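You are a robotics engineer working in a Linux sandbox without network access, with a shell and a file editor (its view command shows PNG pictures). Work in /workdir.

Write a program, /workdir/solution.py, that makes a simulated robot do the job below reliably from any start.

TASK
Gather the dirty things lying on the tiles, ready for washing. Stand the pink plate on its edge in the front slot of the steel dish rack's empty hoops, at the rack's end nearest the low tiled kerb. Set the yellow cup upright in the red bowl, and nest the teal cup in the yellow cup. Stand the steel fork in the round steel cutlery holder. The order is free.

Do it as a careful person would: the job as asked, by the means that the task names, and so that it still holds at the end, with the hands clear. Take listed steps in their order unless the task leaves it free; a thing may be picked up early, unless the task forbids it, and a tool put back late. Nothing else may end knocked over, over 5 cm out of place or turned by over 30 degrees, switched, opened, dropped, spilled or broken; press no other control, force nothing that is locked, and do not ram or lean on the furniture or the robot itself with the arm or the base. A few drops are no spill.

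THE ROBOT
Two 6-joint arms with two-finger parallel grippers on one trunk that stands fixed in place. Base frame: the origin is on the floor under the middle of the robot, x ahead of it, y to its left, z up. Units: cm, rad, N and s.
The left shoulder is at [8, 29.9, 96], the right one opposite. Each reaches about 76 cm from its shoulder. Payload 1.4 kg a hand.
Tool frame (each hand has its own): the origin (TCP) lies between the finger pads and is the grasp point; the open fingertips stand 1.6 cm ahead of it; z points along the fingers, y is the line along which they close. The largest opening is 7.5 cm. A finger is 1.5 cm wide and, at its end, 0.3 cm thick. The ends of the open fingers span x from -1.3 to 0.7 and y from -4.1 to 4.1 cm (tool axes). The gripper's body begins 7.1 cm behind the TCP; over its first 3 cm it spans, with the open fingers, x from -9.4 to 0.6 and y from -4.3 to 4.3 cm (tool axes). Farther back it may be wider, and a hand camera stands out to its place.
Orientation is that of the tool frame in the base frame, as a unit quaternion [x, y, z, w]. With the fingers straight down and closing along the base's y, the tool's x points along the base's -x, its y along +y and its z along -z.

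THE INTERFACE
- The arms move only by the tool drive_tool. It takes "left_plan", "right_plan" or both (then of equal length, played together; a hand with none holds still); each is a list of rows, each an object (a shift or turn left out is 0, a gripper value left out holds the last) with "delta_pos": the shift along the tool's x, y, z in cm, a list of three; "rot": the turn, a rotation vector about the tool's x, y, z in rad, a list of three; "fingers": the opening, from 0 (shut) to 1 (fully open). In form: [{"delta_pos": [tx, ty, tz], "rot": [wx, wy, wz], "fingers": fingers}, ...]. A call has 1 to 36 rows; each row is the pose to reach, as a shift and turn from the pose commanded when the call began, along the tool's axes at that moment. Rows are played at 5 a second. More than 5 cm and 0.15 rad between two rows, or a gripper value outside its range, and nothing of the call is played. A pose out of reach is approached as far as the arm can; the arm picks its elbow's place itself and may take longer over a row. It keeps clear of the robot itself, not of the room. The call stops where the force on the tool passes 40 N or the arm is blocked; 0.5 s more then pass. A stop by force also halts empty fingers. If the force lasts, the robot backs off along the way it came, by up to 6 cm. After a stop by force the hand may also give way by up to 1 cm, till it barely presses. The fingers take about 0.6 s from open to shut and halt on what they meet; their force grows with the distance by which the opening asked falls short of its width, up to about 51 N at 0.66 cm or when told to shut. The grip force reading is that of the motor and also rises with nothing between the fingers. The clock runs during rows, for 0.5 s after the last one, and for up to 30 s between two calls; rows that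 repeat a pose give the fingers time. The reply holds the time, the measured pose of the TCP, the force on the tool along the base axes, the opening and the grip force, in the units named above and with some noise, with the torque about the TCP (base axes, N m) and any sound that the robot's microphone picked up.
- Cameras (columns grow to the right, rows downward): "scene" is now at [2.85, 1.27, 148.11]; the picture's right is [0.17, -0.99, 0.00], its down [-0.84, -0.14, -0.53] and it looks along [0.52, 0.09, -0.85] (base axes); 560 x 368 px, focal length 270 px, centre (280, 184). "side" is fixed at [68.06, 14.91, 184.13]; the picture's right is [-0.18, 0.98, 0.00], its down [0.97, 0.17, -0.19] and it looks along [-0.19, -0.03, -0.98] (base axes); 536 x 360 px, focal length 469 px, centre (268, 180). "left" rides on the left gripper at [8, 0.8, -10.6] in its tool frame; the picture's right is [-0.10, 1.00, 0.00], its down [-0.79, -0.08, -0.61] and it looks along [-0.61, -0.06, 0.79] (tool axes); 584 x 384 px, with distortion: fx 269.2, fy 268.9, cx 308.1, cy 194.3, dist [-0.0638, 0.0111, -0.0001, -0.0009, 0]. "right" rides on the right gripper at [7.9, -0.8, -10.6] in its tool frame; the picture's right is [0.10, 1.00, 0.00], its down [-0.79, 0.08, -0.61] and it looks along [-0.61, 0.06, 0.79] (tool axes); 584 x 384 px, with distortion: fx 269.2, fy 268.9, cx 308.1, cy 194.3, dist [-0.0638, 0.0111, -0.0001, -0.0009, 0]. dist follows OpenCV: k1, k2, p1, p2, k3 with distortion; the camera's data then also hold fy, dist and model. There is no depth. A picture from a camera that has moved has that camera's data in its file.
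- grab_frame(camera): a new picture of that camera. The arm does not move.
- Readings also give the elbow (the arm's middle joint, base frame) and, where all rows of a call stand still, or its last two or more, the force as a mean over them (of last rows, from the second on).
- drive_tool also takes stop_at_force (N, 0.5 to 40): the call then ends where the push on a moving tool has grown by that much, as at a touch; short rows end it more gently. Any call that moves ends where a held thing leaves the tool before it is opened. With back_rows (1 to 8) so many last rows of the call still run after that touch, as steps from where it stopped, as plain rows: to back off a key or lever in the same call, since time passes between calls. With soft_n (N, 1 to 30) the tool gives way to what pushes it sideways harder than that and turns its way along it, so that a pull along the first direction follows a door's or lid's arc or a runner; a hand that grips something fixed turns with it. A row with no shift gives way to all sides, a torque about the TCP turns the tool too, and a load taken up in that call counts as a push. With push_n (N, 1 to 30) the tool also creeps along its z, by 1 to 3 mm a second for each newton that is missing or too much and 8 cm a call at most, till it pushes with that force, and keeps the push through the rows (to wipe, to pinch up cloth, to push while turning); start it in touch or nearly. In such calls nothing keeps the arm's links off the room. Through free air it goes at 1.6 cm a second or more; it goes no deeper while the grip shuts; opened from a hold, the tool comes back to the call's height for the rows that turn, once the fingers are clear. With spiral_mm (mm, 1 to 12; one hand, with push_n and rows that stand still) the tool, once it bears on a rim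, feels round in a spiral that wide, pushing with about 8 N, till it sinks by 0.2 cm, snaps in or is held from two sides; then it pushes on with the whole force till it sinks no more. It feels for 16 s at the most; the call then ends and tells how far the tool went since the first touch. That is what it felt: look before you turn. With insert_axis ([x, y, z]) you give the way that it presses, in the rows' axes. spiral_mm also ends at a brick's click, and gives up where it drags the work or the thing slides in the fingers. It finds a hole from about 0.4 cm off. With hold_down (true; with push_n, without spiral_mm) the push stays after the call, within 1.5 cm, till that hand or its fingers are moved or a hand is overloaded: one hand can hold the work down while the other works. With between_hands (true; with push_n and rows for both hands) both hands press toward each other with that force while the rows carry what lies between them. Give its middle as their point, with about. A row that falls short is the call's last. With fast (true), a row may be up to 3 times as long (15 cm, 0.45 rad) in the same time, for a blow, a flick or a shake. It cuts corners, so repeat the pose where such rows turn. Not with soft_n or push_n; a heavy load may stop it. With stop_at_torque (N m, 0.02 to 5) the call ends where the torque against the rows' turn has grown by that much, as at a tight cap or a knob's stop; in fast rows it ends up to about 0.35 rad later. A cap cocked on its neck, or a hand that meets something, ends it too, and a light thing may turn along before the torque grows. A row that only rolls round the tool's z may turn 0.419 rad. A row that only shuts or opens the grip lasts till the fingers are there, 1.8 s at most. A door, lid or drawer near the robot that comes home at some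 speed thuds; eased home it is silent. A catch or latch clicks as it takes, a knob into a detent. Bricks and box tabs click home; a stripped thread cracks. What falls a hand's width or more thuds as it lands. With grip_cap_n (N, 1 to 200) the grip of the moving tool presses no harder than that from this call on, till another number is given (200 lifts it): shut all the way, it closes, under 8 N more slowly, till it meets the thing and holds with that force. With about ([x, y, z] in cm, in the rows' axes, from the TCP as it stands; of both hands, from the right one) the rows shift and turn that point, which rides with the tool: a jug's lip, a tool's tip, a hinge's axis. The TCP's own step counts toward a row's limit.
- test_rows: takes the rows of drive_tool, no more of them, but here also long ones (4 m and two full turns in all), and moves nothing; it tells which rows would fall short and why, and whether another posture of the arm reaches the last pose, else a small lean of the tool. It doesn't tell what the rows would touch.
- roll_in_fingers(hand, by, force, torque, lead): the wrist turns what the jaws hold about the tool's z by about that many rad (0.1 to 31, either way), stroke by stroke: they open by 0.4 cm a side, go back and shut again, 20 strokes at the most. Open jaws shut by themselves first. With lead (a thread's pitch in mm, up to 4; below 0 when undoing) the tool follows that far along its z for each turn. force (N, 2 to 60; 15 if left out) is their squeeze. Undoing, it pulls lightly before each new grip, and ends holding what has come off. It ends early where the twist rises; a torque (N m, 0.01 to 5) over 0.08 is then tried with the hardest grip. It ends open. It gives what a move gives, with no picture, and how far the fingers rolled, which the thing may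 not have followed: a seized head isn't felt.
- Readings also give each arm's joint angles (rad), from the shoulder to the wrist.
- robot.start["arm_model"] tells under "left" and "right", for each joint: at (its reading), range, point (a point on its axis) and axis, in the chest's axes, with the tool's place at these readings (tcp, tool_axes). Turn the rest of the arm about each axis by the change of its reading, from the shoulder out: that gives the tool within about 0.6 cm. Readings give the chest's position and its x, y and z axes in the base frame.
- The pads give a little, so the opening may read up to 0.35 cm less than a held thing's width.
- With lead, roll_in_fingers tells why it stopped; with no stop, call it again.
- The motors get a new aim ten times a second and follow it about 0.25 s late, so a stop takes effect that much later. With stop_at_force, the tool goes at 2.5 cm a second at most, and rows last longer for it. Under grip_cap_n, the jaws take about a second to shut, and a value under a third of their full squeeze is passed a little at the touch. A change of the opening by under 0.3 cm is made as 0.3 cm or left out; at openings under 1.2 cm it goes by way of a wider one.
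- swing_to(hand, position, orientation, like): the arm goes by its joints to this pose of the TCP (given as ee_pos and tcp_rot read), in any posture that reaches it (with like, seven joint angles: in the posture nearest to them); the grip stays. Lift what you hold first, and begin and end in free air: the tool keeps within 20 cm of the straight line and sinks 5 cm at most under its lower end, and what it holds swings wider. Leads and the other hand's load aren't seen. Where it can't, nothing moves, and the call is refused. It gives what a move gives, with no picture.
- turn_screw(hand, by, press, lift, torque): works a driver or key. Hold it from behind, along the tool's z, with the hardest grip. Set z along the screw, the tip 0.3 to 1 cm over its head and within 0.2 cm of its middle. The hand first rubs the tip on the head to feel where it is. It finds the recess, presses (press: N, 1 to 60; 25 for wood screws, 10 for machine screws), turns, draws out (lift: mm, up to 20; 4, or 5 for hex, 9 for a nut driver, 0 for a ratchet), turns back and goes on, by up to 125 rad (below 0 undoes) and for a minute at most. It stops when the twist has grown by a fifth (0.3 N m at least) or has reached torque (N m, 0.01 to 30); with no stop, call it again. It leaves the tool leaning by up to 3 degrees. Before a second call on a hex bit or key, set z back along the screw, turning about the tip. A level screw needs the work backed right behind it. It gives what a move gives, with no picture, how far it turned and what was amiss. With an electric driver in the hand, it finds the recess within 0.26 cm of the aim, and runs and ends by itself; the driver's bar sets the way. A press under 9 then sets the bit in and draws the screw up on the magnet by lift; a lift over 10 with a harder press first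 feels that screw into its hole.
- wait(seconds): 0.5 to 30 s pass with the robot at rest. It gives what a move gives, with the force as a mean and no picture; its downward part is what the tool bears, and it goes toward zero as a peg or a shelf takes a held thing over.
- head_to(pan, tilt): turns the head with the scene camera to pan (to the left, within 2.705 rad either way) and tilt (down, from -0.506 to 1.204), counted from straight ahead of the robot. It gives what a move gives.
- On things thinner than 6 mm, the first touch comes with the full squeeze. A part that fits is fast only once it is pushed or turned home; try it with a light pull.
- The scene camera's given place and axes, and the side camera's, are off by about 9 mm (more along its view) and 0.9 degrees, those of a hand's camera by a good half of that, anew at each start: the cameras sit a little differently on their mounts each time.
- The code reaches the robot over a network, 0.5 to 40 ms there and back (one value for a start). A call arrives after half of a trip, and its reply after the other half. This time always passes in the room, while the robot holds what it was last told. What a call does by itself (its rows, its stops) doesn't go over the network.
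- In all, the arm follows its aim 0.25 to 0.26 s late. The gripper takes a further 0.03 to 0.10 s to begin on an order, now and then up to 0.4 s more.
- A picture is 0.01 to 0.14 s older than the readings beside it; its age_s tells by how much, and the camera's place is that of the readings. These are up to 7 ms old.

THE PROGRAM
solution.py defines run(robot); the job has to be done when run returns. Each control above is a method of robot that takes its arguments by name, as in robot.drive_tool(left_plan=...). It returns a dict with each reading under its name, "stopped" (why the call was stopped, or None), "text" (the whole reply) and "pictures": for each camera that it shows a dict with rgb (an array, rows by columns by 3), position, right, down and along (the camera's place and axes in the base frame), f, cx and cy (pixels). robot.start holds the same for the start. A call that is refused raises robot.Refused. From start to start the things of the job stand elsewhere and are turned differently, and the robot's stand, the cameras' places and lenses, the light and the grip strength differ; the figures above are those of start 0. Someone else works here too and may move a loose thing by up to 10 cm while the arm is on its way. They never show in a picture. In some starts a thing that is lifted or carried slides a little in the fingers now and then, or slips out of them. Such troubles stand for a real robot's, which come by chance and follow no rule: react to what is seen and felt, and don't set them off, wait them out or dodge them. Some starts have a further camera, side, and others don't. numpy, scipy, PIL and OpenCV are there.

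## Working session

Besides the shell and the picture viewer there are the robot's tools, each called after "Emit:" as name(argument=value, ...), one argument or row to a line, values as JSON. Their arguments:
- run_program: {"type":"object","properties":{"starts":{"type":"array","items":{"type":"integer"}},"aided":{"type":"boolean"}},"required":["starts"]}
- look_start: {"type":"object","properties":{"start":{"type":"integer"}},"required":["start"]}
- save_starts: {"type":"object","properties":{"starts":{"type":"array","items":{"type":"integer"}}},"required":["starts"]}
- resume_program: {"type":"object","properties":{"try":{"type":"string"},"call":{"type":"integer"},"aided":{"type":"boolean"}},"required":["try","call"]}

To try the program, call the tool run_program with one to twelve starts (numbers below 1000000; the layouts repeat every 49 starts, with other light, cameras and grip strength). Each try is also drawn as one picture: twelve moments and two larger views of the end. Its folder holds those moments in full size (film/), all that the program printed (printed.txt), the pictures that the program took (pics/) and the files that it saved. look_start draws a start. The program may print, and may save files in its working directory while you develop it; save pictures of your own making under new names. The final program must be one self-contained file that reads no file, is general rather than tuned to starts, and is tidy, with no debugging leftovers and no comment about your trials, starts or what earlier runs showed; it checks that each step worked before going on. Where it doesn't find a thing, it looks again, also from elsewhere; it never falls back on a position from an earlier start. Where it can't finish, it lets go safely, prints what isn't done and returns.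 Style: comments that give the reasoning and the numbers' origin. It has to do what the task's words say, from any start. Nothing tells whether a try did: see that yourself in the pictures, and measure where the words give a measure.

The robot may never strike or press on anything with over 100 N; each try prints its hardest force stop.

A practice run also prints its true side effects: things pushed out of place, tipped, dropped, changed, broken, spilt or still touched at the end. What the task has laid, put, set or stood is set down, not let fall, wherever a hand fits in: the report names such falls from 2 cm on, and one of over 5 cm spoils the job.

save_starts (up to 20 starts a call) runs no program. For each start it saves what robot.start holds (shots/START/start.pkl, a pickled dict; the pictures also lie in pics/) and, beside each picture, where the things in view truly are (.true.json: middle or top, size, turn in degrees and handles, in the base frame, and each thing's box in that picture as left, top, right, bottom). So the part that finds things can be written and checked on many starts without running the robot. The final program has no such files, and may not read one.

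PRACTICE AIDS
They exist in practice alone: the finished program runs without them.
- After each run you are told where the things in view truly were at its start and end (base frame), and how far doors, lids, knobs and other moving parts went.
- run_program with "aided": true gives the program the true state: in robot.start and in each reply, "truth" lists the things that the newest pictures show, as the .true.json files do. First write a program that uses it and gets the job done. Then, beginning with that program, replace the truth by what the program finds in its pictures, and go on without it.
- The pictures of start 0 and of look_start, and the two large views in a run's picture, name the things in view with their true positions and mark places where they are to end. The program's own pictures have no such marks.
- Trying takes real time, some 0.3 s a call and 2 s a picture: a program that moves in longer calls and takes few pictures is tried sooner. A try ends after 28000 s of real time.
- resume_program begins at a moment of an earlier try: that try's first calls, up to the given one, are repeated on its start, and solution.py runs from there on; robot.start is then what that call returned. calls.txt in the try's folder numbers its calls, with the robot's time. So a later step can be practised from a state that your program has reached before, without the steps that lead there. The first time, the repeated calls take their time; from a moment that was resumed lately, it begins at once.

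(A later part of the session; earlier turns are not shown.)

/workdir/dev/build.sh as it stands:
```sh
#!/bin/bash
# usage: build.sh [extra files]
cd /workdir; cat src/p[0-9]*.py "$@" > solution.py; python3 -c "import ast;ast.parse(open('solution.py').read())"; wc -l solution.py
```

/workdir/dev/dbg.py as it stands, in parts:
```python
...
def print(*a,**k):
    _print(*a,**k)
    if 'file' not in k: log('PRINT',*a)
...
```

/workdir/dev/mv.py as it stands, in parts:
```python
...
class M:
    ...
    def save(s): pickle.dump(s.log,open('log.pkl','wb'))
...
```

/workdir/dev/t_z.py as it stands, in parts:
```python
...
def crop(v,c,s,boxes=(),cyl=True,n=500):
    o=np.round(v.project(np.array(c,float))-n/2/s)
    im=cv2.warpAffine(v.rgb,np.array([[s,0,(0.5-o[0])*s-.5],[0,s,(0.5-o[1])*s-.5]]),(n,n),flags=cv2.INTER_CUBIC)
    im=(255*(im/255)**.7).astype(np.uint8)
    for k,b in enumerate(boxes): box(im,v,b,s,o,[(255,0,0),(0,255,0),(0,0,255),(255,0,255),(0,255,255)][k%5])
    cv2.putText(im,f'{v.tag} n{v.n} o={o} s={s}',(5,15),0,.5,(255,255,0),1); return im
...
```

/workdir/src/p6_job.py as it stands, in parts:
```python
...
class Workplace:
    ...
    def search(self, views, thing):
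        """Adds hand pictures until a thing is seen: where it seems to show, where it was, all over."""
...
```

View /workdir/runs/049_start356/film.png

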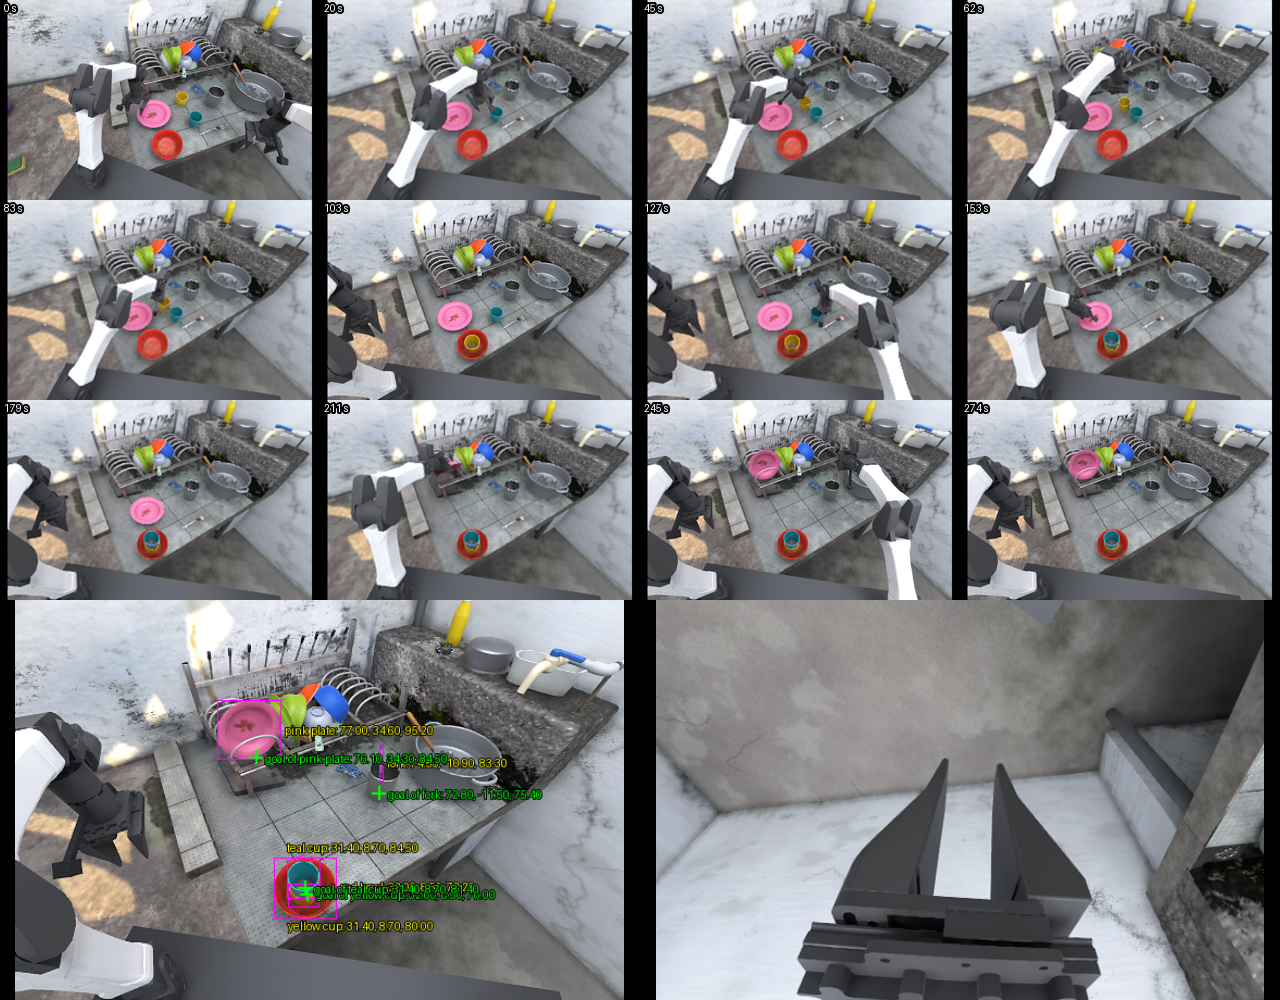

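```bash
cd /workdir; cp -r src src_v49; cp solution.py solution_v49.py; ls runs/049_start356 runs/049_start356/pics runs/049_start356/film; cut -c1-200 runs/049_start356/calls.txt | sed -n 55,125p; cat dev/dbg.py
```

```text
runs/049_start356:
calls.txt
film
film.png
pics
printed.txt
solution.py

runs/049_start356/film:
00_0s.png
01_20s.png
02_45s.png
03_62s.png
04_83s.png
05_103s.png
06_127s.png
07_153s.png
08_179s.png
09_211s.png
10_245s.png
11_274s.png

runs/049_start356/pics:
000_left.json
000_left.png
000_right.json
000_right.png
000_scene.json
000_scene.png
000_side.json
000_side.png
006_scene.json
006_scene.png
009_left.json
009_left.png
011_left.json
011_left.png
014_left.json
014_left.png
016_left.json
016_left.png
036_scene.json
036_scene.png
039_left.json
039_left.png
044_left.json
044_left.png
055_left.json
055_left.png
065_scene.json
065_scene.png
068_right.json
068_right.png
070_right.json
070_right.png
073_right.json
073_right.png
084_right.json
084_right.png
094_scene.json
094_scene.png
096_left.json
096_left.png
100_left.json
100_left.png
107_scene.json
107_scene.png
109_right.json
109_right.png
113_left.json
113_left.png
122_left.json
122_left.png
144_scene.json
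144_scene.png
147_right.json
147_right.png
154_scene.json
154_scene.png
164_scene.json
164_scene.png
166_right.json
166_right.png
55 113.8 s grab_frame
56 118.7 s drive_tool
57 118.7 s grab_frame
58 119.9 s drive_tool
59 120.6 s drive_tool
60 121.4 s drive_tool
61 122.1 s drive_tool
62 123.2 s drive_tool
63 124.0 s drive_tool
64 126.7 s drive_tool
65 128.8 s drive_tool
66 131.2 s drive_tool
67 131.2 s grab_frame
68 132.2 s drive_tool
69 134.0 s drive_tool
70 134.9 s drive_tool
71 136.0 s drive_tool
72 137.8 s drive_tool
73 138.7 s drive_tool
74 145.3 s drive_tool
75 145.3 s grab_frame
76 150.9 s drive_tool
77 150.9 s grab_frame
78 152.3 s drive_tool
79 153.0 s drive_tool
80 153.1 s grab_frame
81 154.0 s drive_tool
82 155.2 s drive_tool
83 159.5 s drive_tool
84 161.7 s drive_tool
85 165.6 s drive_tool
86 165.7 s grab_frame
87 171.8 s drive_tool
88 171.8 s grab_frame
89 178.9 s drive_tool
90 182.5 s drive_tool
91 182.5 s grab_frame
92 183.9 s drive_tool
93 184.7 s drive_tool
94 185.4 s drive_tool
95 187.4 s drive_tool
96 188.5 s drive_tool
97 190.1 s drive_tool
98 197.2 s drive_tool
99 197.3 s grab_frame
100 200.5 s drive_tool
101 201.4 s drive_tool
102 203.2 s drive_tool
103 203.9 s drive_tool
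104 205.7 s drive_tool
105 206.6 s drive_tool
106 207.9 s drive_tool
107 209.0 s drive_tool
108 210.1 s drive_tool
109 211.3 s drive_tool
110 212.8 s drive_tool
111 214.4 s drive_tool
112 215.7 s drive_tool
113 217.0 s drive_tool
114 217.8 s drive_tool
115 219.3 s drive_tool
116 220.3 s drive_tool
117 224.4 s drive_tool
118 224.5 s grab_frame
119 230.8 s drive_tool
120 232.8 s drive_tool
121 232.8 s grab_frame
122 234.4 s drive_tool
123 236.0 s drive_tool
124 238.1 s drive_tool
125 239.7 s drive_tool


# ---- experiment helpers ----
import pickle, time, traceback
np.set_printoptions(precision=2,suppress=True,linewidth=170)
_log=open('log.txt','w'); _views=[]
def log(*a): print(*a,file=_log,flush=True)
_print=print
def print(*a,**k):
    _print(*a,**k)
    if 'file' not in k: log('PRINT',*a)
def desc(P):
    return f"{P[:3,3]} z-axis {P[:3,2]} tilt {math.degrees(math.acos(max(-1,min(1,P[2,2])))):.1f}"
def _save(name,v,T,gap,place):
    d=dict(v.__dict__); d.pop('grey'); d.pop('hsv')
    with open('views.pkl','ab') as f: pickle.dump((name,d,T,gap,{t.name:t.pose for t in place.things},[(a.thing and a.thing.name,a.held,a.tool()) for a in place.arms]),f)
    _views.append(name); return len(_views)-1
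_look=Arm.look
def _look2(self):
    v=_look(self); k=_save(self.name,v,self.tool(),self.gap,self.place); log('  look',k,self.name,'sd %.2f'%self.unsureness(self.q)); return v
Arm.look=_look2
_ov=Workplace.overview
def _ov2(self):
    v=_ov(self); log('  overview',_save('scene',v,None,None,self)); return v
Workplace.overview=_ov2
def _notes(r): return [l for l in r['text'].split('\n') if any(w in l.lower() for w in('reach','sound','heard','thud','micro','left the'))] or ''
_play=Arm.play
def _play2(self,path,*a,**k):
    goal=self.tool(path[-1]); n=len(path)
    try: _play(self,path,*a,**k)
    finally:
        r=self.place.reading; T=self.tool()
        log(f"   t={r['t']:.1f} {self.name} {n} rows at",T[:3,3],'err',T[:3,3]-goal[:3,3],'%.1f deg'%(apart(T,goal)[1]/DEG),'F',np.array(r[self.name+'_force']),'gap',self.gap,r[self.name+'_grasp_force'],'slack %.2f'%slack(self.q),r['stopped'] or '',_notes(r))
Arm.play=_play2
_fing=Arm.fingers
def _fing2(self,gap,**k):
    _fing(self,gap,**k); r=self.place.reading; log(f"   t={r['t']:.1f} fingers",gap,'->',self.gap,r[self.name+'_grasp_force'],self.tool()[:3,3],'F',np.array(r[self.name+'_force']),r['stopped'] or '',_notes(r))
Arm.fingers=_fing2
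def _wrap(cls,name,after=None):
    f=getattr(cls,name)
    def g(self,*a,**k):
        t0=time.process_time(); log(f'>{name}',*[getattr(x,'name','') for x in a])
        try: r=f(self,*a,**k)
        except Trouble as t: log(f'!{name}:',t); raise
        if after: after(self,r,*a)
        if time.process_time()-t0>3: log(f'<{name} cpu {time.process_time()-t0:.0f}s')
        return r
    setattr(cls,name,g)
def _sv(self,r):
    for t in self.things: log('    ',t.name,None if t.pose is None else (t.pose[:3,3].round(1).tolist(),round(math.atan2(t.pose[1,0],t.pose[0,0])/DEG),round(math.acos(min(1,t.pose[2,2]))/DEG)),'PLACED' if t in self.placed else '')
_wrap(Workplace,'survey',_sv); _wrap(Arm,'back_out')
for _n in 'look_at move_fork sweep_fork slide move_cup draw_plate tip_up set_yellow nest_teal rack_plate stand_fork reach_for lift let_go recover'.split(): _wrap(Job,_n)
_wrap(Job,'refit',lambda s,r,v,t:log('     ->',t.pose[:3,3],round(math.atan2(t.pose[1,0],t.pose[0,0])/DEG)))
_wrap(Job,'look_in_hand',lambda s,r,a:log('     held',untwist(a.held)[:3],a.held[:3,2],a.held[:3,0]))
_run=run
_last={}
_NAMES=('pink plate','red bowl','yellow cup','teal cup','fork','steel spoon holder')
def tlog(job,*names,r=None):
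    r=r or job.robot.grab_frame(camera='side')
    for t in r.get('truth',[]):
        if t['name'] in (names or _NAMES) and 'centre' in t:
            c=carry(job.base,t['centre']); key=(*np.round(c*2),t.get('tilt'))
            if names or _last.get(t['name'])!=key:
                _last[t['name']]=key
                est=''
                for a in job.arms:
                    if a.thing and a.thing.name==t['name']:
                        P=a.tool()@a.held; est=f'  IN HAND est-true {carry(P,getattr(a.thing,"middle",(0,0,1.1)))-c} est tilt {math.acos(P[2,2])/DEG:.0f}'
                log('      TRUE',t['name'],c,'tilt',t.get('tilt'),'yaw %.0f'%(t.get('yaw',0)+math.atan2(job.base[1,0],job.base[0,0])/DEG),t.get('foot_top_z'),est)
_init=Workplace.__init__
class _Spy:
    def __init__(s,robot,job): s.r=robot; s.job=job
    def __getattr__(s,n): return getattr(s.r,n)
    def grab_frame(s,camera):
        r=s.r.grab_frame(camera=camera)
        if s.job.base is not None and camera!='side': tlog(s.job,r=r)
        return r
def _init2(self,robot): _init(self,_Spy(robot,self))
Workplace.__init__=_init2
def run(robot):
    try: _run(robot)
    except BaseException: log(traceback.format_exc()); raise
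_route=Arm.route
def _route2(self,start,end,obstacles,gap=None,**k):
    r=_route(self,start,end,obstacles,gap,**k)
    if r is None:
        p=self.place; robot,reading=p.robot,p.reading
        p.robot=None; p.reading={k:v for k,v in reading.items() if k!='pictures'}
        d=dict(name=self.name,start=start,end=end,obstacles=obstacles,gap=gap,base=p.base,reading=p.reading,errors=self.errors,shy=self.shyness,thing=self.thing and self.thing.name,held=self.held,poses={t.name:t.pose for t in p.things})
        with open('noway.pkl','ab') as f: pickle.dump(d,f)
        p.robot,p.reading=robot,reading
        log('NOWAY start',self.gaps(start,obstacles,gap).round(1),'end',self.gaps(end,obstacles,gap).round(1))
    return r
Arm.route=_route2
```

```bash
cd /workdir; dev/build.sh dev/dbg.py; cut -c1-200 runs/049_start356/calls.txt | sed -n 1,50p | tr '\n' ';'; python3 -c "
from PIL import Image
import glob
fs=['film/01_20s','film/02_45s','film/03_62s','film/04_83s','pics/006_scene','pics/036_scene']
ims=[Image.open('runs/049_start356/'+f+'.png').convert('RGB') for f in fs]
print([i.size for i in ims])
W=Image.new('RGB',(1500,900))
for k,i in enumerate(ims):
    w,h=i.size
    W.paste(i.crop((int(w*.28),int(h*.1),int(w*.68),int(h*.65))).resize((500,450),Image.LANCZOS),(k%3*500,k//3*450))
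W.save('m0.png')"
```

```text
2150 solution.py
1 2.6 s head_to;2 4.2 s drive_tool;3 7.5 s drive_tool;4 11.2 s drive_tool;5 11.2 s grab_frame;6 20.3 s drive_tool;7 20.3 s grab_frame;8 24.6 s drive_tool;9 24.7 s grab_frame;10 27.5 s drive_tool;11 27.5 s grab_frame;12 31.3 s drive_tool;13 31.3 s grab_frame;14 32.5 s drive_tool;15 33.3 s drive_tool;16 34.1 s drive_tool;17 34.8 s drive_tool;18 36.1 s drive_tool;19 36.8 s drive_tool;20 40.1 s drive_tool;21 41.6 s drive_tool;22 43.7 s drive_tool;23 45.4 s drive_tool;24 46.5 s drive_tool;25 47.7 s drive_tool;26 49.5 s drive_tool;27 50.4 s drive_tool;28 56.4 s drive_tool;29 56.4 s grab_frame;30 62.5 s drive_tool;31 62.5 s grab_frame;32 69.2 s drive_tool;33 75.3 s drive_tool;34 75.4 s grab_frame;35 76.5 s drive_tool;36 77.3 s drive_tool;37 78.0 s drive_tool;38 79.2 s drive_tool;39 80.1 s drive_tool;40 83.4 s drive_tool;41 84.9 s drive_tool;42 89.8 s drive_tool;43 89.8 s grab_frame;44 91.6 s drive_tool;45 92.4 s drive_tool;46 93.5 s drive_tool;47 94.7 s drive_tool;48 96.2 s drive_tool;49 97.2 s drive_tool;50 102.7 s drive_tool;[(640, 400), (640, 400), (640, 400), (640, 400), (560, 368), (560, 368)]
```

View /workdir/m0.png

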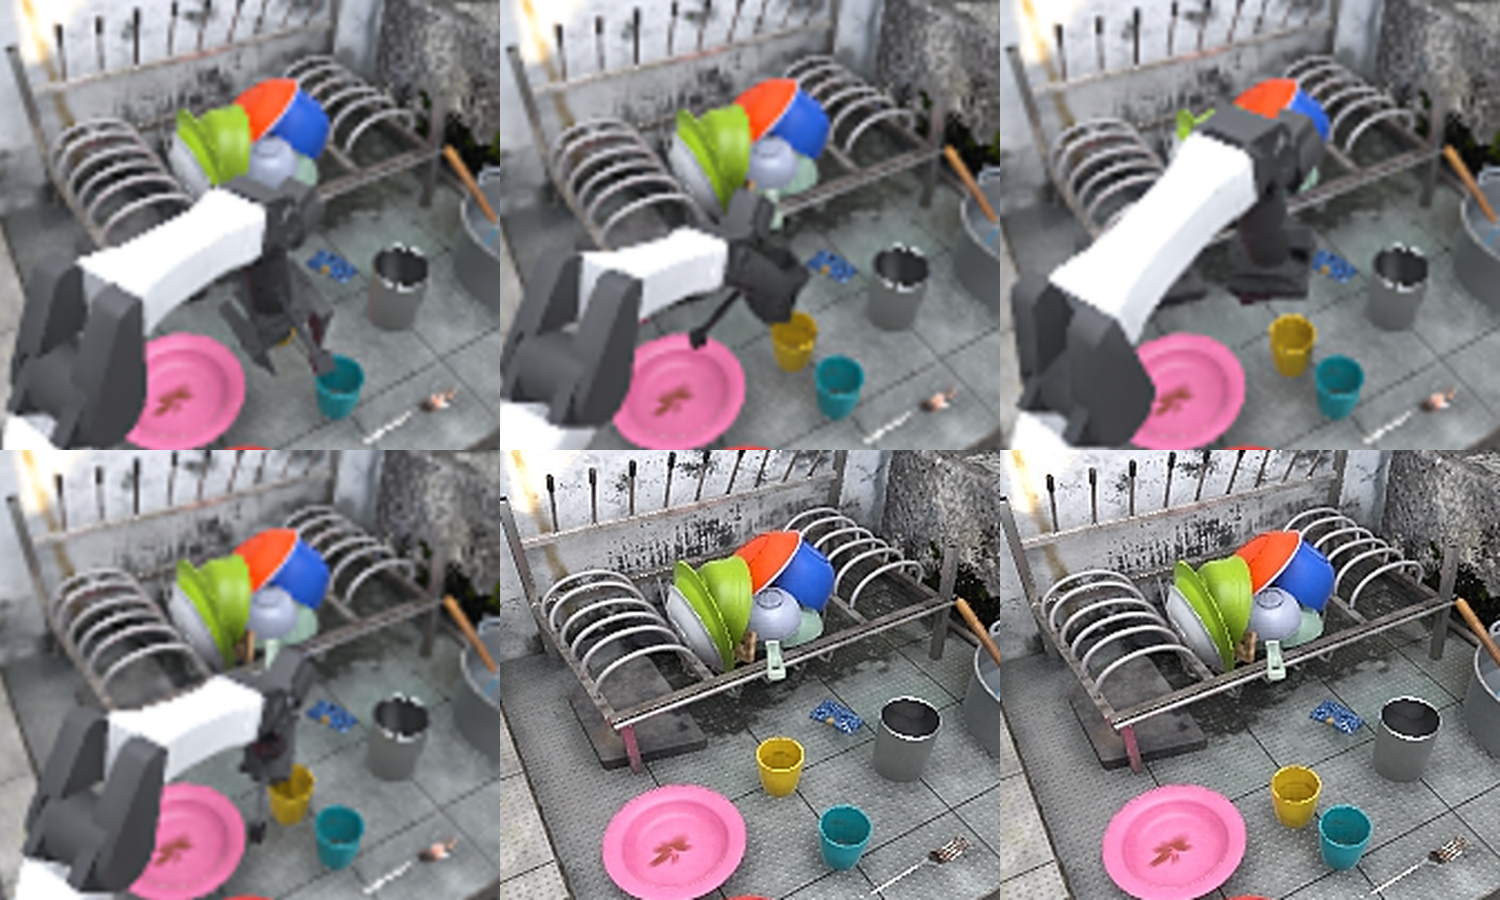

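```bash
cd /workdir; python3 -c "
from PIL import Image
import glob
fs=['pics/065_scene','pics/094_scene','pics/107_scene','film/09_211s','pics/144_scene','pics/164_scene']
ims=[Image.open('runs/049_start356/'+f+'.png').convert('RGB') for f in fs]
W=Image.new('RGB',(1500,900))
for k,i in enumerate(ims):
    w,h=i.size
    W.paste(i.crop((int(w*.28),int(h*.1),int(w*.58),int(h*.52))).resize((500,450),Image.LANCZOS),(k%3*500,k//3*450))
W.save('m0.png')"
```

```text
(no output)
```

View /workdir/m0.png

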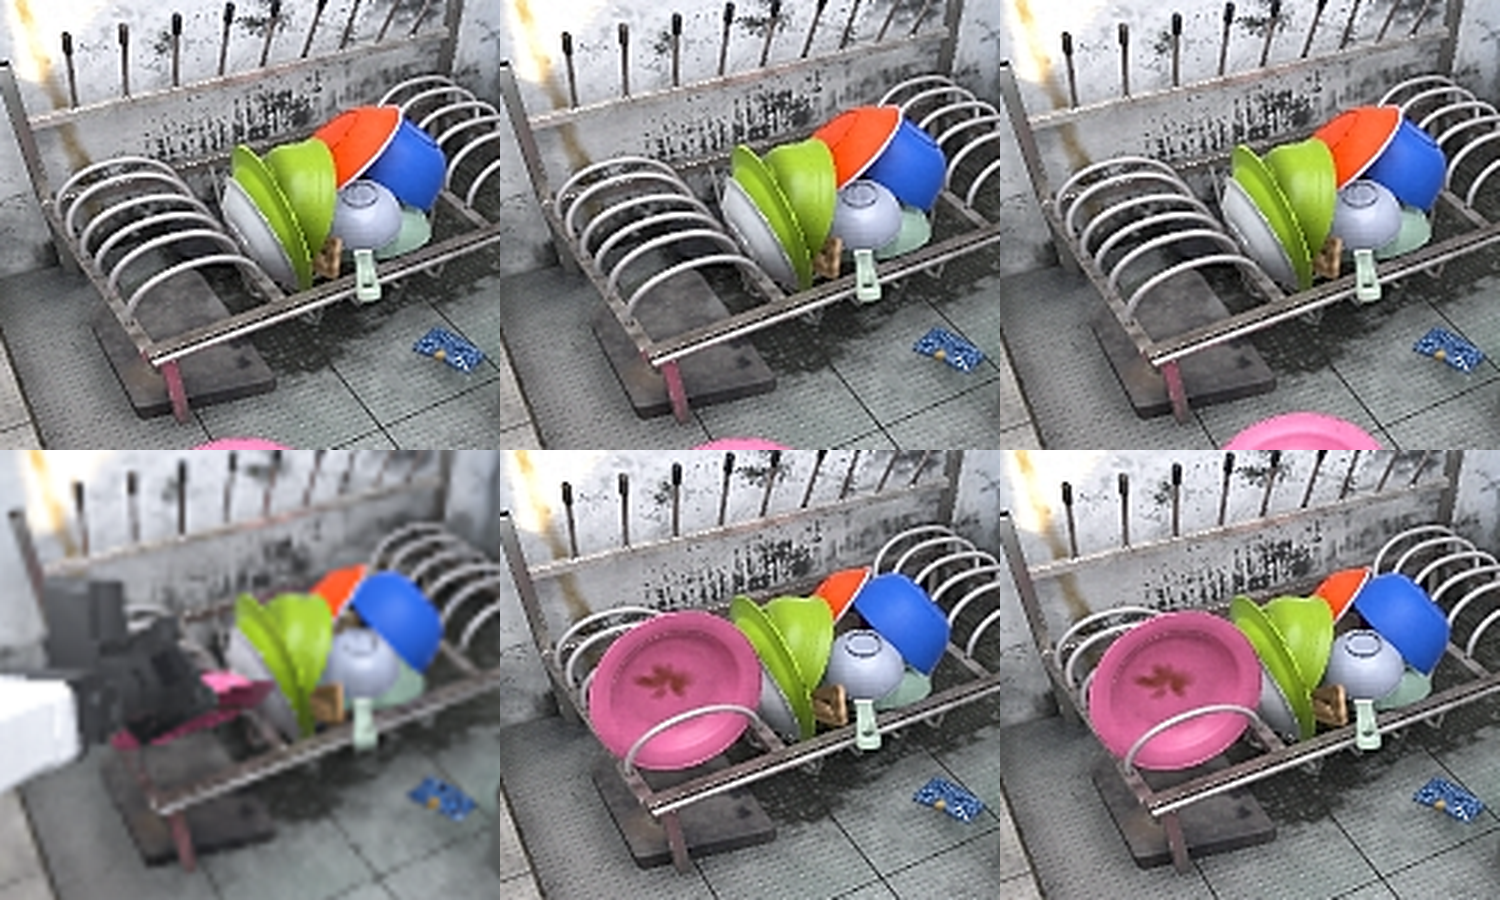

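Emit:
run_program(
  starts=[356,382],
  aided=true,
)

```text
start 356: the program ran to its end; ended at 321 s after 169 calls; force stops 0; side effects: none; picture: runs/050_start356/film.png
truly, at the start (base frame, cm): pink plate middle [49.6, 22.7, 76.7], turned 36.0 degrees; left front plate slot top [76.1, 34.3, 84.5], turned -52.0 degrees; yellow cup middle [65.0, 8.7, 79.0], turned -52.0 degrees; dirty bowl top [32.0, 8.5, 76.0], turned -38.0 degrees; teal cup middle [52.1, -2.5, 79.0], turned -35.0 degrees; dirty cup top [65.0, 8.7, 75.6], turned -52.0 degrees; fork middle [51.1, -13.6, 76.1], turned -54.0 degrees; spoon holder top [72.9, -11.6, 75.4], turned -163.0 degrees; red bowl middle [32.0, 8.5, 78.2], turned -38.0 degrees; steel spoon holder middle [72.9, -11.6, 80.8], turned -163.0 degrees; flat grinding stone middle [78.3, 39.1, 76.5], turned -52.0 degrees
truly, at the end (base frame, cm): pink plate middle [77.2, 34.9, 94.4], turned -41.0 degrees; left front plate slot top [76.1, 34.3, 84.5], turned -52.0 degrees; yellow cup middle [32.5, 7.7, 80.0], turned 160.0 degrees; dirty bowl top [32.0, 8.5, 76.0], turned -38.0 degrees; teal cup middle [32.5, 7.7, 84.5], turned -20.0 degrees; dirty cup top [32.5, 7.7, 76.6], turned 160.0 degrees; fork middle [74.5, -10.9, 83.3], turned -154.0 degrees; spoon holder top [72.8, -11.5, 75.4], turned -162.0 degrees
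truly, parts that move: blue tap lever turns from 0 (shut) to 90 (open) degrees: 0 at the start, 0 to 0 on the way, 0 at the end
fork: the right arm was stopped: stopped in row 7 (right hand): the held thing left the tool; the commanded pose is now the measured one
All four things are in their places.

start 382: the program ran to its end; ended at 244 s after 140 calls; force stops 0; side effects: none; picture: runs/050_start382/film.png
truly, at the start (base frame, cm): pink plate middle [50.8, 6.3, 76.7], turned -97.0 degrees; left front plate slot top [76.1, -1.2, 84.5], turned -97.0 degrees; yellow cup middle [46.8, -13.5, 79.0], turned -99.0 degrees; dirty bowl top [28.6, 16.3, 76.0], turned 145.0 degrees; teal cup middle [36.1, -8.4, 79.0], turned -107.0 degrees; dirty cup top [46.8, -13.5, 75.6], turned -99.0 degrees; fork middle [20.5, -18.4, 76.1], turned 79.0 degrees; spoon holder top [42.3, -26.3, 75.4], turned -8.0 degrees; red bowl middle [28.6, 16.3, 78.2], turned 145.0 degrees; steel spoon holder middle [42.3, -26.3, 80.8], turned -8.0 degrees; blue scouring sponge middle [56.6, -30.2, 75.9]; steel wok turner middle [42.3, -56.6, 85.1], turned -164.0 degrees
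truly, at the end (base frame, cm): pink plate middle [77.0, -1.6, 95.2], turned 85.0 degrees; left front plate slot top [76.1, -1.2, 84.5], turned -97.0 degrees; yellow cup middle [29.2, 16.8, 80.0], turned -8.0 degrees; dirty bowl top [28.6, 16.3, 76.0], turned 145.0 degrees; teal cup middle [29.2, 16.8, 84.5], turned -85.0 degrees; dirty cup top [29.2, 16.8, 76.6], turned -8.0 degrees; fork middle [43.8, -25.0, 83.4], turned -127.0 degrees; spoon holder top [42.4, -26.2, 75.4], turned -8.0 degrees; steel wok turner middle [42.3, -56.6, 85.1], turned -164.0 degrees; big wash pot middle [33.0, -59.3, 81.3], turned -110.0 degrees; steel spoon holder middle [42.4, -26.2, 80.8], turned -8.0 degrees; red bowl middle [28.6, 16.3, 78.2], turned 145.0 degrees; white soap tub middle [29.3, -88.5, 107.6], turned 11.0 degrees
All four things are in their places.
```

```bash
cd /workdir; python3 -c "
from PIL import Image
fs=['049_start356/pics/109_right','049_start356/pics/113_left','049_start356/pics/122_left','049_start356/film/08_179s']
ims=[Image.open('runs/'+f+'.png').convert('RGB').resize((800,520),Image.LANCZOS) for f in fs]
W=Image.new('RGB',(1600,1040))
for k,i in enumerate(ims): W.paste(i,(k%2*800,k//2*520))
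W.save('m0.png')"; cat dev/resume.py; grep -n -A48 ">rack_plate" runs/050_start356/log.txt | tail -52 | cut -c1-190
```

```text
# ---- resuming ----
_run_dbg=run
class _Res:
    def __init__(s,r):
        s.r=r; s.start=dict(r.wait(seconds=0.5)); s.start['pictures']={c:r.grab_frame(camera=c)['pictures'][c] for c in('scene','left','right')}
    def __getattr__(s,n): return getattr(s.r,n)
def run(robot): _run_dbg(_Res(robot))
167-     pink plate ([-28.2, -1.3, 75.0], 1, 0) 
168-     cutlery holder ([-30.8, -34.2, 75.0], 0, 0) 
169-     fork ([-49.4, -22.5, 75.0], -93, 0) 
170:>rack_plate
171->reach_for left pink plate 
172-   t=156.8 left 14 rows at [-25.94  13.31  83.52] err [-0.18  0.14  0.46] 0.8 deg F [-0.3  0.   2.8] gap 3.01 0.1 slack 0.47  
173-  look 19 left sd 0.16
174->refit  pink plate
175-     -> [-28.07  -1.11  75.11] 0
176-   t=158.2 left 4 rows at [-26.13  11.95  79.71] err [-0.36  0.2  -0.14] 0.5 deg F [-3.6 -0.5  2.7] gap 3.01 0.1 slack 0.47  
177-   t=158.9 left 1 rows at [-25.61  11.69  79.77] err [ 0.16 -0.05 -0.07] 0.3 deg F [-3.3 -0.7  1.8] gap 3.01 0.0 slack 0.47  
178-   t=160.9 left 7 rows at [-26.77   7.06  77.64] err [-0.18 -0.12  0.16] 0.7 deg F [-3.3  0.3  3. ] gap 3.01 0.0 slack 0.51  
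179-   t=162.0 fingers 0 -> 0.7 57.4 [-26.61   7.01  77.51] F [-2.4  0.3  1.3]  
180->lift left pink plate 
181-   t=163.6 left 5 rows at [-26.79   7.13  81.46] err [-0.18  0.11 -1.05] 1.3 deg F [ 0.7 -0.2 -2.3] gap 0.7 56.8 slack 0.52  
182-   t=170.7 left 27 rows at [-11.3    3.84 113.5 ] err [-0.89  0.56  0.59] 0.3 deg F [-12.1   2.1  -7.1] gap 0.7 57.1 slack 0.39  
183->look_in_hand left
184-      TRUE pink plate [ -5.67  -0.26 107.1 ] tilt 124 yaw -109 [94.2, 120.0]   IN HAND est-true [-0.58  1.23  0.26] est tilt 125
185-  look 20 left sd 0.14
186-     held [-0.01 -1.7   8.94] [-0.01 -0.88 -0.47] [ 0.    0.47 -0.88]
187-   t=171.8 left 2 rows at [-10.78   3.18 113.28] err [ 0.01 -0.2   0.32] 0.5 deg F [-3.7  1.2 -1.8] gap 0.7 56.7 slack 0.39  
188-   t=172.5 left 1 rows at [-10.51   3.12 112.34] err [ 0.28 -0.25 -0.61] 0.2 deg F [ 7.5 -1.4  4. ] gap 0.7 56.9 slack 0.41  
189-   t=173.2 left 1 rows at [-10.59   3.04 112.35] err [ 0.2  -0.33 -0.61] 0.3 deg F [ 1.8 -0.8 -0.3] gap 0.7 57.3 slack 0.41  
190-   t=174.0 left 1 rows at [-10.71   3.29 112.52] err [ 0.08 -0.08 -0.43] 0.8 deg F [ 9.1 -1.5  3.2] gap 0.7 57.1 slack 0.41  
191-   t=175.7 left 6 rows at [ -9.55   3.57 108.43] err [ 0.07  0.2  -0.02] 0.6 deg F [-1.5 -0.5 -1.7] gap 0.7 56.6 slack 0.49  
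192-   t=177.5 left 6 rows at [ -8.61   3.61 106.14] err [-0.16  0.24  2.18] 2.0 deg F [ 0.7 -0.1  1.8] gap 0.7 57.0 slack 0.54  
193-   t=178.6 left 3 rows at [ -8.4    3.21 103.71] err [ 0.05 -0.17 -0.24] 0.5 deg F [-1.4 -0.3 -1.1] gap 0.7 57.3 slack 0.56  
194-   t=179.9 left 4 rows at [ -7.81   3.32 101.38] err [-0.   -0.05  0.22] 0.3 deg F [ 4.2 -1.2  1.3] gap 0.7 57.0 slack 0.58  
195-   t=181.1 fingers 2.0 -> 2.0 0.3 [ -7.82   3.26 101.43] F [-1.2  0.4  1.5]  
196->let_go left 
197-   t=182.2 fingers 4.5 -> 4.5 0.4 [ -7.76   3.28 101.41] F [-1.  -0.3  0.3]  
198->tip_up left  
199-   t=183.8 left 5 rows at [ -6.07   3.44 103.08] err [ 0.01  0.14 -0.21] 0.4 deg F [-7.2  0.3 -0.8] gap 4.5 0.2 slack 0.52  
200-   t=185.1 left 4 rows at [ -4.39   3.18 104.76] err [-0.   -0.15 -0.  ] 0.4 deg F [-8.2  1.1 -3. ] gap 4.5 0.0 slack 0.44  
201-   t=186.4 left 4 rows at [ -2.71   3.51 106.19] err [-0.01  0.16  0.54] 0.6 deg F [-10.6  -0.6  -2.9] gap 4.5 0.1 slack 0.37  
202-   t=187.6 left 3 rows at [ -0.94   3.3  106.11] err [ 0.08 -0.07 -0.01] 0.3 deg F [-10.8  -0.3  -3.2] gap 4.5 0.1 slack 0.29  
203-   t=188.3 left 1 rows at [ -0.94   3.3  106.11] err [ 0.08 -0.07 -0.01] 0.3 deg F [-5.6 -0.2 -0.7] gap 4.5 0.1 slack 0.29  
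204->back_out
205-   t=190.1 left 6 rows at [ -5.74   5.19 107.08] err [ 0.36  0.03 -1.46] 2.4 deg F [3.7 0.5 0.9] gap 4.5 0.1 slack 0.45  
206-   t=191.0 left 2 rows at [ -5.97   5.3  108.57] err [0.13 0.14 0.03] 0.1 deg F [-2.3  0.3 -1.4] gap 4.5 0.0 slack 0.46  
207->survey
208-   t=197.0 left 26 rows at [-40.24  48.88 101.69] err [-0.19 -0.18 -0.51] 1.4 deg F [ 0.1  0.3 -0.6] gap 4.5 0.1 slack 0.10  
209-      TRUE pink plate [ 1.52 -0.85 94.4 ] tilt 69 yaw -79 [80.8, 108.1] 
210-  overview 21
211-     red bowl ([-50.7, 7.2, 75.1], -1, 0) 
212-     teal cup ([-50.5, 5.9, 80.5], -2, 0) PLACED
213-     yellow cup ([-50.7, 7.2, 76.0], 0, 0) PLACED
214-     pink plate ([1.1, 0.4, 95.0], 0, 67) PLACED
215-     cutlery holder ([-30.8, -34.2, 75.0], 0, 0) 
216-     fork ([-49.4, -21.1, 75.0], -90, 0) 
217->stand_fork
218-   t=205.9 right 33 rows at [-40.58 -14.2   89.18] err [-0.17 -0.05 -0.09] 0.2 deg F [-10.6  -7.   -1.2] gap 2.54 0.1 slack 0.19  
```

View /workdir/m0.png

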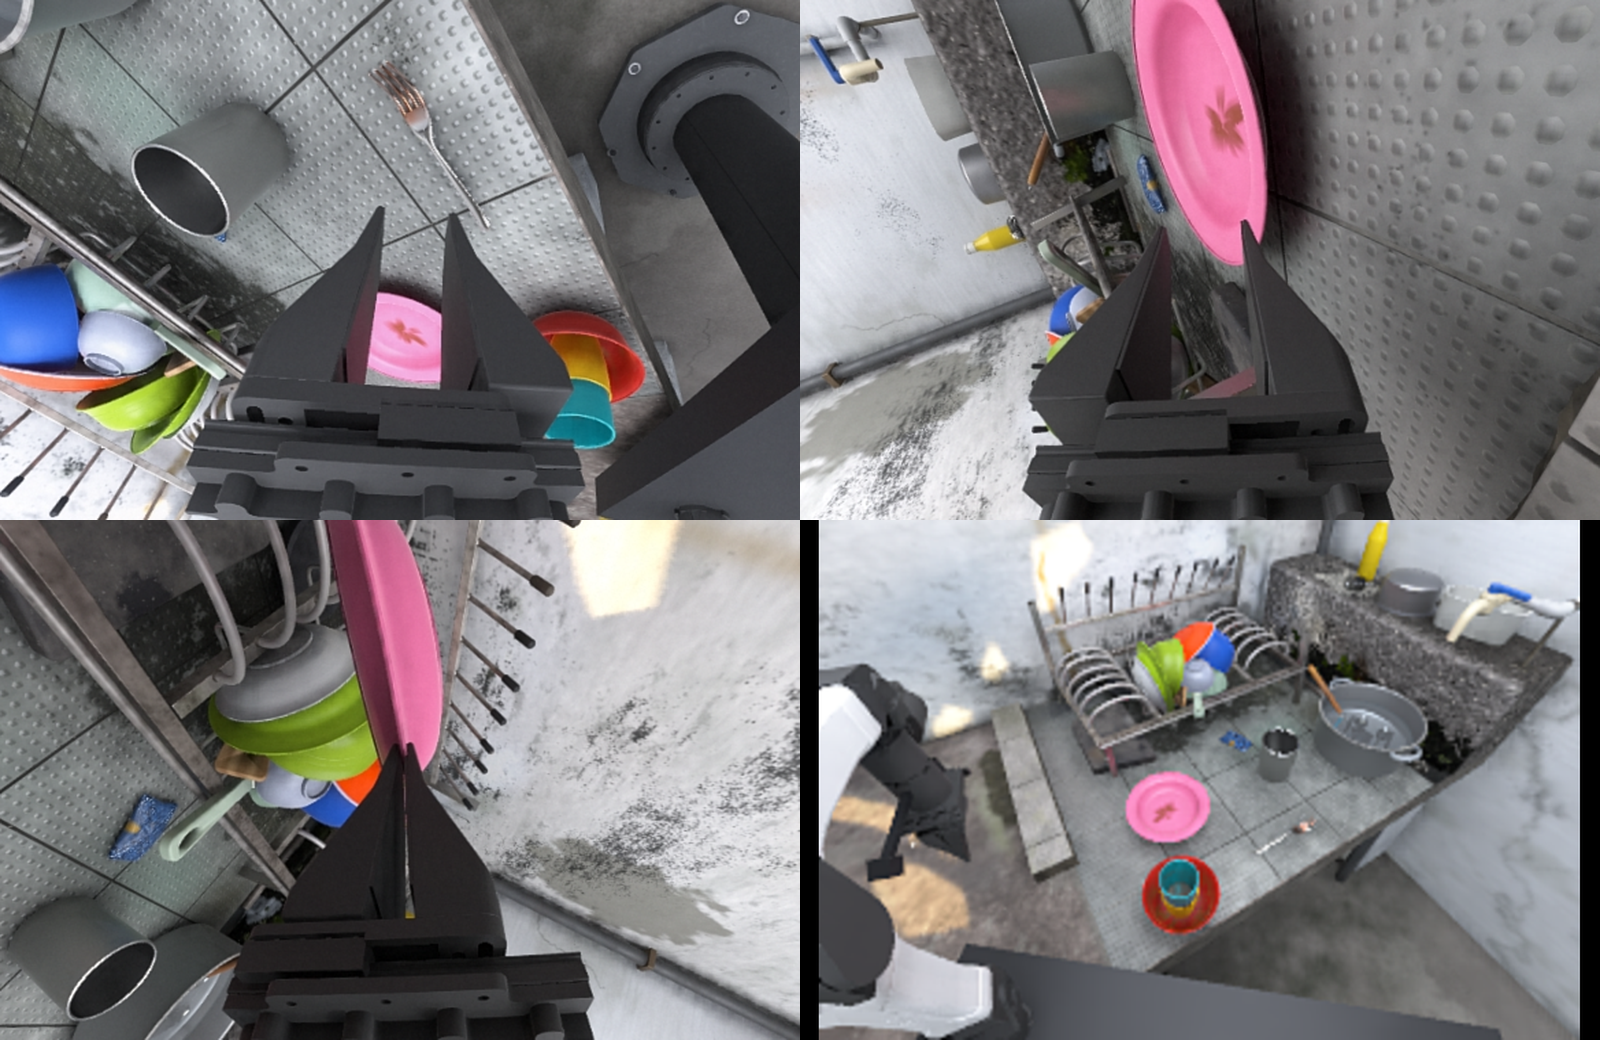

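```bash
cd /workdir/dev; cat > t_thr.py <<'E'
import glob,re,numpy as np
np.set_printoptions(precision=2,suppress=True)
rows=[]
for f in sorted(glob.glob('../runs/*/log.txt')):
    if int(f.split('/')[2][:3])<26: continue
    L=open(f).read().split('\n')
    for i,l in enumerate(L):
        if 'TRUE pink plate' in l and 'IN HAND' in l:
            e=np.fromstring(re.search(r'est-true \[(.*?)\]',l).group(1),sep=' ')
            held=L[i+2].strip(); arm=L[i+1].split()[2]
            errs=[];j=i+1
            while j<len(L) and 'fingers' not in L[j] and '>look_in' not in L[j] and '!' not in L[j]:
                m=re.search(r'(\d+) rows at \[(.*?)\] err \[(.*?)\]',L[j])
                if m: errs.append((int(m.group(1)),*np.fromstring(m.group(3),sep=' ')))
                j+=1
            fin=[np.fromstring(re.search(r'\[(.*?)\]',x).group(1),sep=' ') for x in L[j:] if 'TRUE pink plate' in x and 'IN HAND' not in x]
            if fin and fin[0][2]>93 and errs:
                errs=np.array(errs); b=-0.3-fin[0][1]
                rows.append((e[1]-b,f.split('/')[2],arm,e,b,errs[:,3].max(),errs[2:,2].min() if len(errs)>2 else 0,held[:26]))
for r in sorted(rows,key=lambda r:r[0]): print('%.2f'%r[0],*r[1:4],'%.2f'%r[4],*r[5:])
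print(len(rows),np.mean([r[0] for r in rows]),np.std([r[0] for r in rows]))
E
python3 t_thr.py > /tmp/o.txt; head -6 /tmp/o.txt; tail -16 /tmp/o.txt; echo; awk '{for(i=1;i<=NF;i++) if($i=="held" && $(i-2)>1.0) print}' /tmp/o.txt; head -30 t_pile4.py
```

```text
-0.66 033_start198 right [-1.47 -0.83  0.37] -0.17 1.75 -0.19 held [-0.77  1.3   9.38] [
-0.47 037_start203 cup [-1.36  1.01 -0.14] 1.48 0.28 -0.17 look 26 left sd 0.19
-0.36 033_start261 cup [1.46 1.06 0.52] 1.42 1.51 -0.12 TRUE teal cup [-51.04   1.
-0.33 033_start181 right [-3.15  1.2  -0.78] 1.53 1.98 -0.09 held [ 0.16 -0.18  9.93] [
-0.30 037_start181 right [-1.9   1.28 -0.53] 1.58 1.35 -0.11 held [0.02 0.96 9.59] [-0.
-0.29 037_start232 right [-1.41  2.83  0.22] 3.12 0.6 0.04 held [0.11 1.36 9.2 ] [ 0.
0.57 033_start209 left [-0.05  1.29 -0.09] 0.72 1.01 -0.02 held [ 0.3  -0.76  8.77] [
0.57 033_start211 left [ 1.68  0.98 -0.05] 0.41 1.63 -0.14 held [-0.13  2.09  8.5 ] [
0.58 037_start200 left [-1.74  1.16  0.02] 0.58 2.59 -0.14 held [-0.24  1.55  9.52] [
0.60 030_start154 left [ 1.29  0.8  -0.33] 0.20 2.26 -0.21 held [-0.25 -1.71  8.71] [
0.68 050_start356 left [-0.58  1.23  0.26] 0.55 2.18 -0.33 held [-0.01 -1.7   8.94] [
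0.79 037_start199 left [ 1.46 -0.16  0.17] -0.95 1.82 -0.2 held [-0.13 -1.75  8.68] [
0.83 029_start111 left [ 0.54  1.21 -0.06] 0.38 1.63 -0.06 held [-0.43 -1.31  9.18] [
0.85 029_start117 left [-1.25  0.03 -0.18] -0.82 1.53 -0.08 held [-0.61 -0.94  9.34] [
0.88 029_start116 left [-0.27  1.87  0.36] 0.99 1.78 -0.21 held [-0.44 -1.63  8.79] [
0.89 037_start204 left [-0.54 -0.55 -0.  ] -1.44 1.29 -0.06 held [-0.21 -1.72  8.79] [
0.91 033_start213 left [-0.85  0.96  0.21] 0.05 0.53 -0.08 held [-0.23 -1.78  8.59] [
0.93 030_start151 left [ 0.55 -0.   -0.19] -0.93 0.59 -0.22 held [-0.34 -1.64  8.82] [
0.97 029_start120 left [-0.24  0.76 -0.24] -0.21 2.16 -0.1 held [-0.45 -0.67  9.53] [
1.00 037_start210 left [-1.84  1.09 -0.21] 0.09 1.66 -0.28 held [-0.83 -0.24  8.99] [
1.19 029_start101 left [-1.43  1.2  -0.09] 0.01 0.33 -0.21 held [-0.07 -1.41  8.5 ] [
71 0.2230985915492958 0.39786964936438696

-0.66 033_start198 right [-1.47 -0.83  0.37] -0.17 1.75 -0.19 held [-0.77  1.3   9.38] [
-0.33 033_start181 right [-3.15  1.2  -0.78] 1.53 1.98 -0.09 held [ 0.16 -0.18  9.93] [
-0.30 037_start181 right [-1.9   1.28 -0.53] 1.58 1.35 -0.11 held [0.02 0.96 9.59] [-0.
-0.29 037_start207 left [-4.34  0.88  0.09] 1.17 2.09 -0.16 held [-0.26  0.74  9.46] [
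-0.27 032_start181 right [-1.88  1.24 -0.33] 1.51 1.93 -0.21 held [0.17 0.97 9.47] [-0.
-0.18 029_start99 left [0.36 1.53 0.34] 1.71 1.59 -0.11 held [-0.13  1.52  9.13] [
-0.17 030_start167 left [-1.2  -0.55  0.07] -0.38 1.7 -0.16 held [ 0.45 -1.98  8.62] [
-0.16 029_start103 left [-1.78  0.17  0.42] 0.33 1.25 -0.17 held [ 0.73 -1.38  8.84] [
-0.16 026_start34 right [-0.19 -0.43 -0.53] -0.27 1.08 -0.12 held [-0.23  1.19  9.31] [
-0.14 033_start279 right [-0.46 -0.48  0.01] -0.34 1.23 -0.13 held [0.15 1.51 9.71] [-0.
-0.08 029_start110 left [1.31 0.06 0.53] 0.14 1.05 -0.22 held [ 0.49 -2.28  8.19] [
-0.07 030_start168 left [-1.06  1.01  0.36] 1.08 2.49 -0.17 held [-0.1   1.49  8.98] [
-0.05 026_start83 right [-1.67  1.23 -0.26] 1.28 1.89 -0.1 held [0.3  1.78 8.57] [-0.
-0.02 050_start382 left [ 0.02  0.77 -0.27] 0.79 2.08 -0.22 held [0.31 0.45 9.95] [-0.
-0.01 037_start230 right [ 1.08  0.81 -0.48] 0.82 1.97 -0.18 held [0.27 0.83 9.68] [-0.
-0.00 029_start100 right [-0.06 -0.45  0.31] -0.45 2.04 -0.2 held [-0.49  1.11  9.31] [
0.00 040_start210 left [-0.69 -0.12  0.29] -0.12 1.19 -0.11 held [ 0.36 -1.23  9.28] [
0.03 033_start198 right [-0.85 -0.14 -0.26] -0.17 2.53 0.03 held [-0.93  0.61 10.05] [
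0.06 037_start227 right [ 0.49 -0.96  0.62] -1.02 2.57 -0.2 held [0.18 1.48 9.04] [-0.
0.08 026_start17 left [-1.22  2.11  0.04] 2.03 1.56 -0.07 held [ 0.04 -0.73  9.54] [
0.08 040_start303 left [-2.86  1.18 -0.6 ] 1.10 1.4 -0.35 held [0.11 0.14 9.31] [ 0.
0.11 032_start183 right [-1.12 -1.61  0.4 ] -1.72 2.74 -0.1 held [0.5  1.46 9.19] [-0.
0.11 030_start172 left [0.12 0.18 0.24] 0.07 1.94 -0.14 held [-0.53 -1.7   8.77] [
0.12 030_start170 left [0.2  0.84 0.23] 0.72 1.66 -0.11 held [0.11 1.56 8.86] [-0.
0.17 029_start111 left [ 0.74  0.55 -0.06] 0.38 1.1 -0.12 held [-0.51 -0.93  9.55] [
0.22 030_start173 left [-0.83  0.89  0.17] 0.67 1.77 -0.17 held [-0.51  1.93  9.07] [
0.26 026_start16 left [0.75 0.69 0.39] 0.43 1.82 -0.07 held [-0.21 -1.46  9.13] [
0.26 029_start107 left [0.74 0.68 0.27] 0.42 1.62 -0.11 held [-0.26  1.77  9.33] [
0.27 030_start147 left [-2.69 -1.32  0.06] -1.59 2.21 -0.13 held [ 0.15 -1.43  8.63] [
0.27 040_start322 left [-0.21 -1.07  0.23] -1.34 2.05 -0.15 held [-0.35 -1.39  9.77] [
0.32 030_start155 left [-1.59  0.98  0.12] 0.66 2.13 -0.25 held [ 0.33 -1.43  8.79] [
0.33 030_start158 left [-0.05 -0.59  0.39] -0.92 1.72 -0.14 held [-0.15  2.09  9.71] [
0.33 040_start300 left [ 0.05 -0.24  0.03] -0.57 2.13 -0.18 held [-0.08  1.49  9.12] [
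0.37 026_start15 left [ 0.45  1.53 -0.15] 1.16 2.01 -0.1 held [0.05 1.85 8.69] [ 0.
0.42 026_start115 left [-2.15  1.41 -0.03] 0.99 1.68 -0.03 held [-0.18 -0.95  9.35] [
0.53 029_start104 left [1.01 0.81 0.35] 0.28 1.4 -0.21 held [-0.08  1.92  8.81] [
0.53 037_start208 left [-1.8   1.43  0.2 ] 0.90 1.9 -0.11 held [-0.26 -1.44  9.17] [
0.53 050_start382 left [-0.53  1.32  0.03] 0.79 1.63 -0.19 held [0.27 1.06 9.58] [-0.
0.57 033_start209 left [-0.05  1.29 -0.09] 0.72 1.01 -0.02 held [ 0.3  -0.76  8.77] [
0.57 033_start211 left [ 1.68  0.98 -0.05] 0.41 1.63 -0.14 held [-0.13  2.09  8.5 ] [
0.58 037_start200 left [-1.74  1.16  0.02] 0.58 2.59 -0.14 held [-0.24  1.55  9.52] [
0.60 030_start154 left [ 1.29  0.8  -0.33] 0.20 2.26 -0.21 held [-0.25 -1.71  8.71] [
0.68 050_start356 left [-0.58  1.23  0.26] 0.55 2.18 -0.33 held [-0.01 -1.7   8.94] [
0.79 037_start199 left [ 1.46 -0.16  0.17] -0.95 1.82 -0.2 held [-0.13 -1.75  8.68] [
0.83 029_start111 left [ 0.54  1.21 -0.06] 0.38 1.63 -0.06 held [-0.43 -1.31  9.18] [
0.85 029_start117 left [-1.25  0.03 -0.18] -0.82 1.53 -0.08 held [-0.61 -0.94  9.34] [
0.88 029_start116 left [-0.27  1.87  0.36] 0.99 1.78 -0.21 held [-0.44 -1.63  8.79] [
0.89 037_start204 left [-0.54 -0.55 -0.  ] -1.44 1.29 -0.06 held [-0.21 -1.72  8.79] [
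0.97 029_start120 left [-0.24  0.76 -0.24] -0.21 2.16 -0.1 held [-0.45 -0.67  9.53] [
1.00 037_start210 left [-1.84  1.09 -0.21] 0.09 1.66 -0.28 held [-0.83 -0.24  8.99] [
from lib import *
V=views('033_start209'); ims=[]
def pose(c,yaw,tilt,s,h): return shift(*c)@turn(2,yaw*DEG)@turn(0,-s*tilt*DEG)@shift(z=-h/2)
V2=views('030_start168'); v2=[v for v in V2 if any(n=='pink plate' for n,_,_ in v.more[1])][0]
for v in (V[20],v2):
  for s in (1,-1):
    im=cv2.resize(v.rgb,None,fx=3,fy=3,interpolation=cv2.INTER_CUBIC)
    for P,r,col in ((pose((4.75,-11.46,89.1),4,74,s,3.4),8.7,(255,0,0)),(pose((4.8,-13.02,90.6),3,82,s,3.5),10.7,(0,0,255))):
        px=v.project(carry(P,circle(r,3.4,90)))
        for p in px: cv2.circle(im,tuple(int(x) for x in (p+.5)*3-.5),1,col,-1)
    c=(px.mean(0)*3).astype(int); x0=np.clip(c[0]-450,0,im.shape[1]-900); y0=np.clip(c[1]-300,0,im.shape[0]-600)
    ims.append(im[y0:y0+600,x0:x0+900])
sheet(ims,2,size=(900,600))
```

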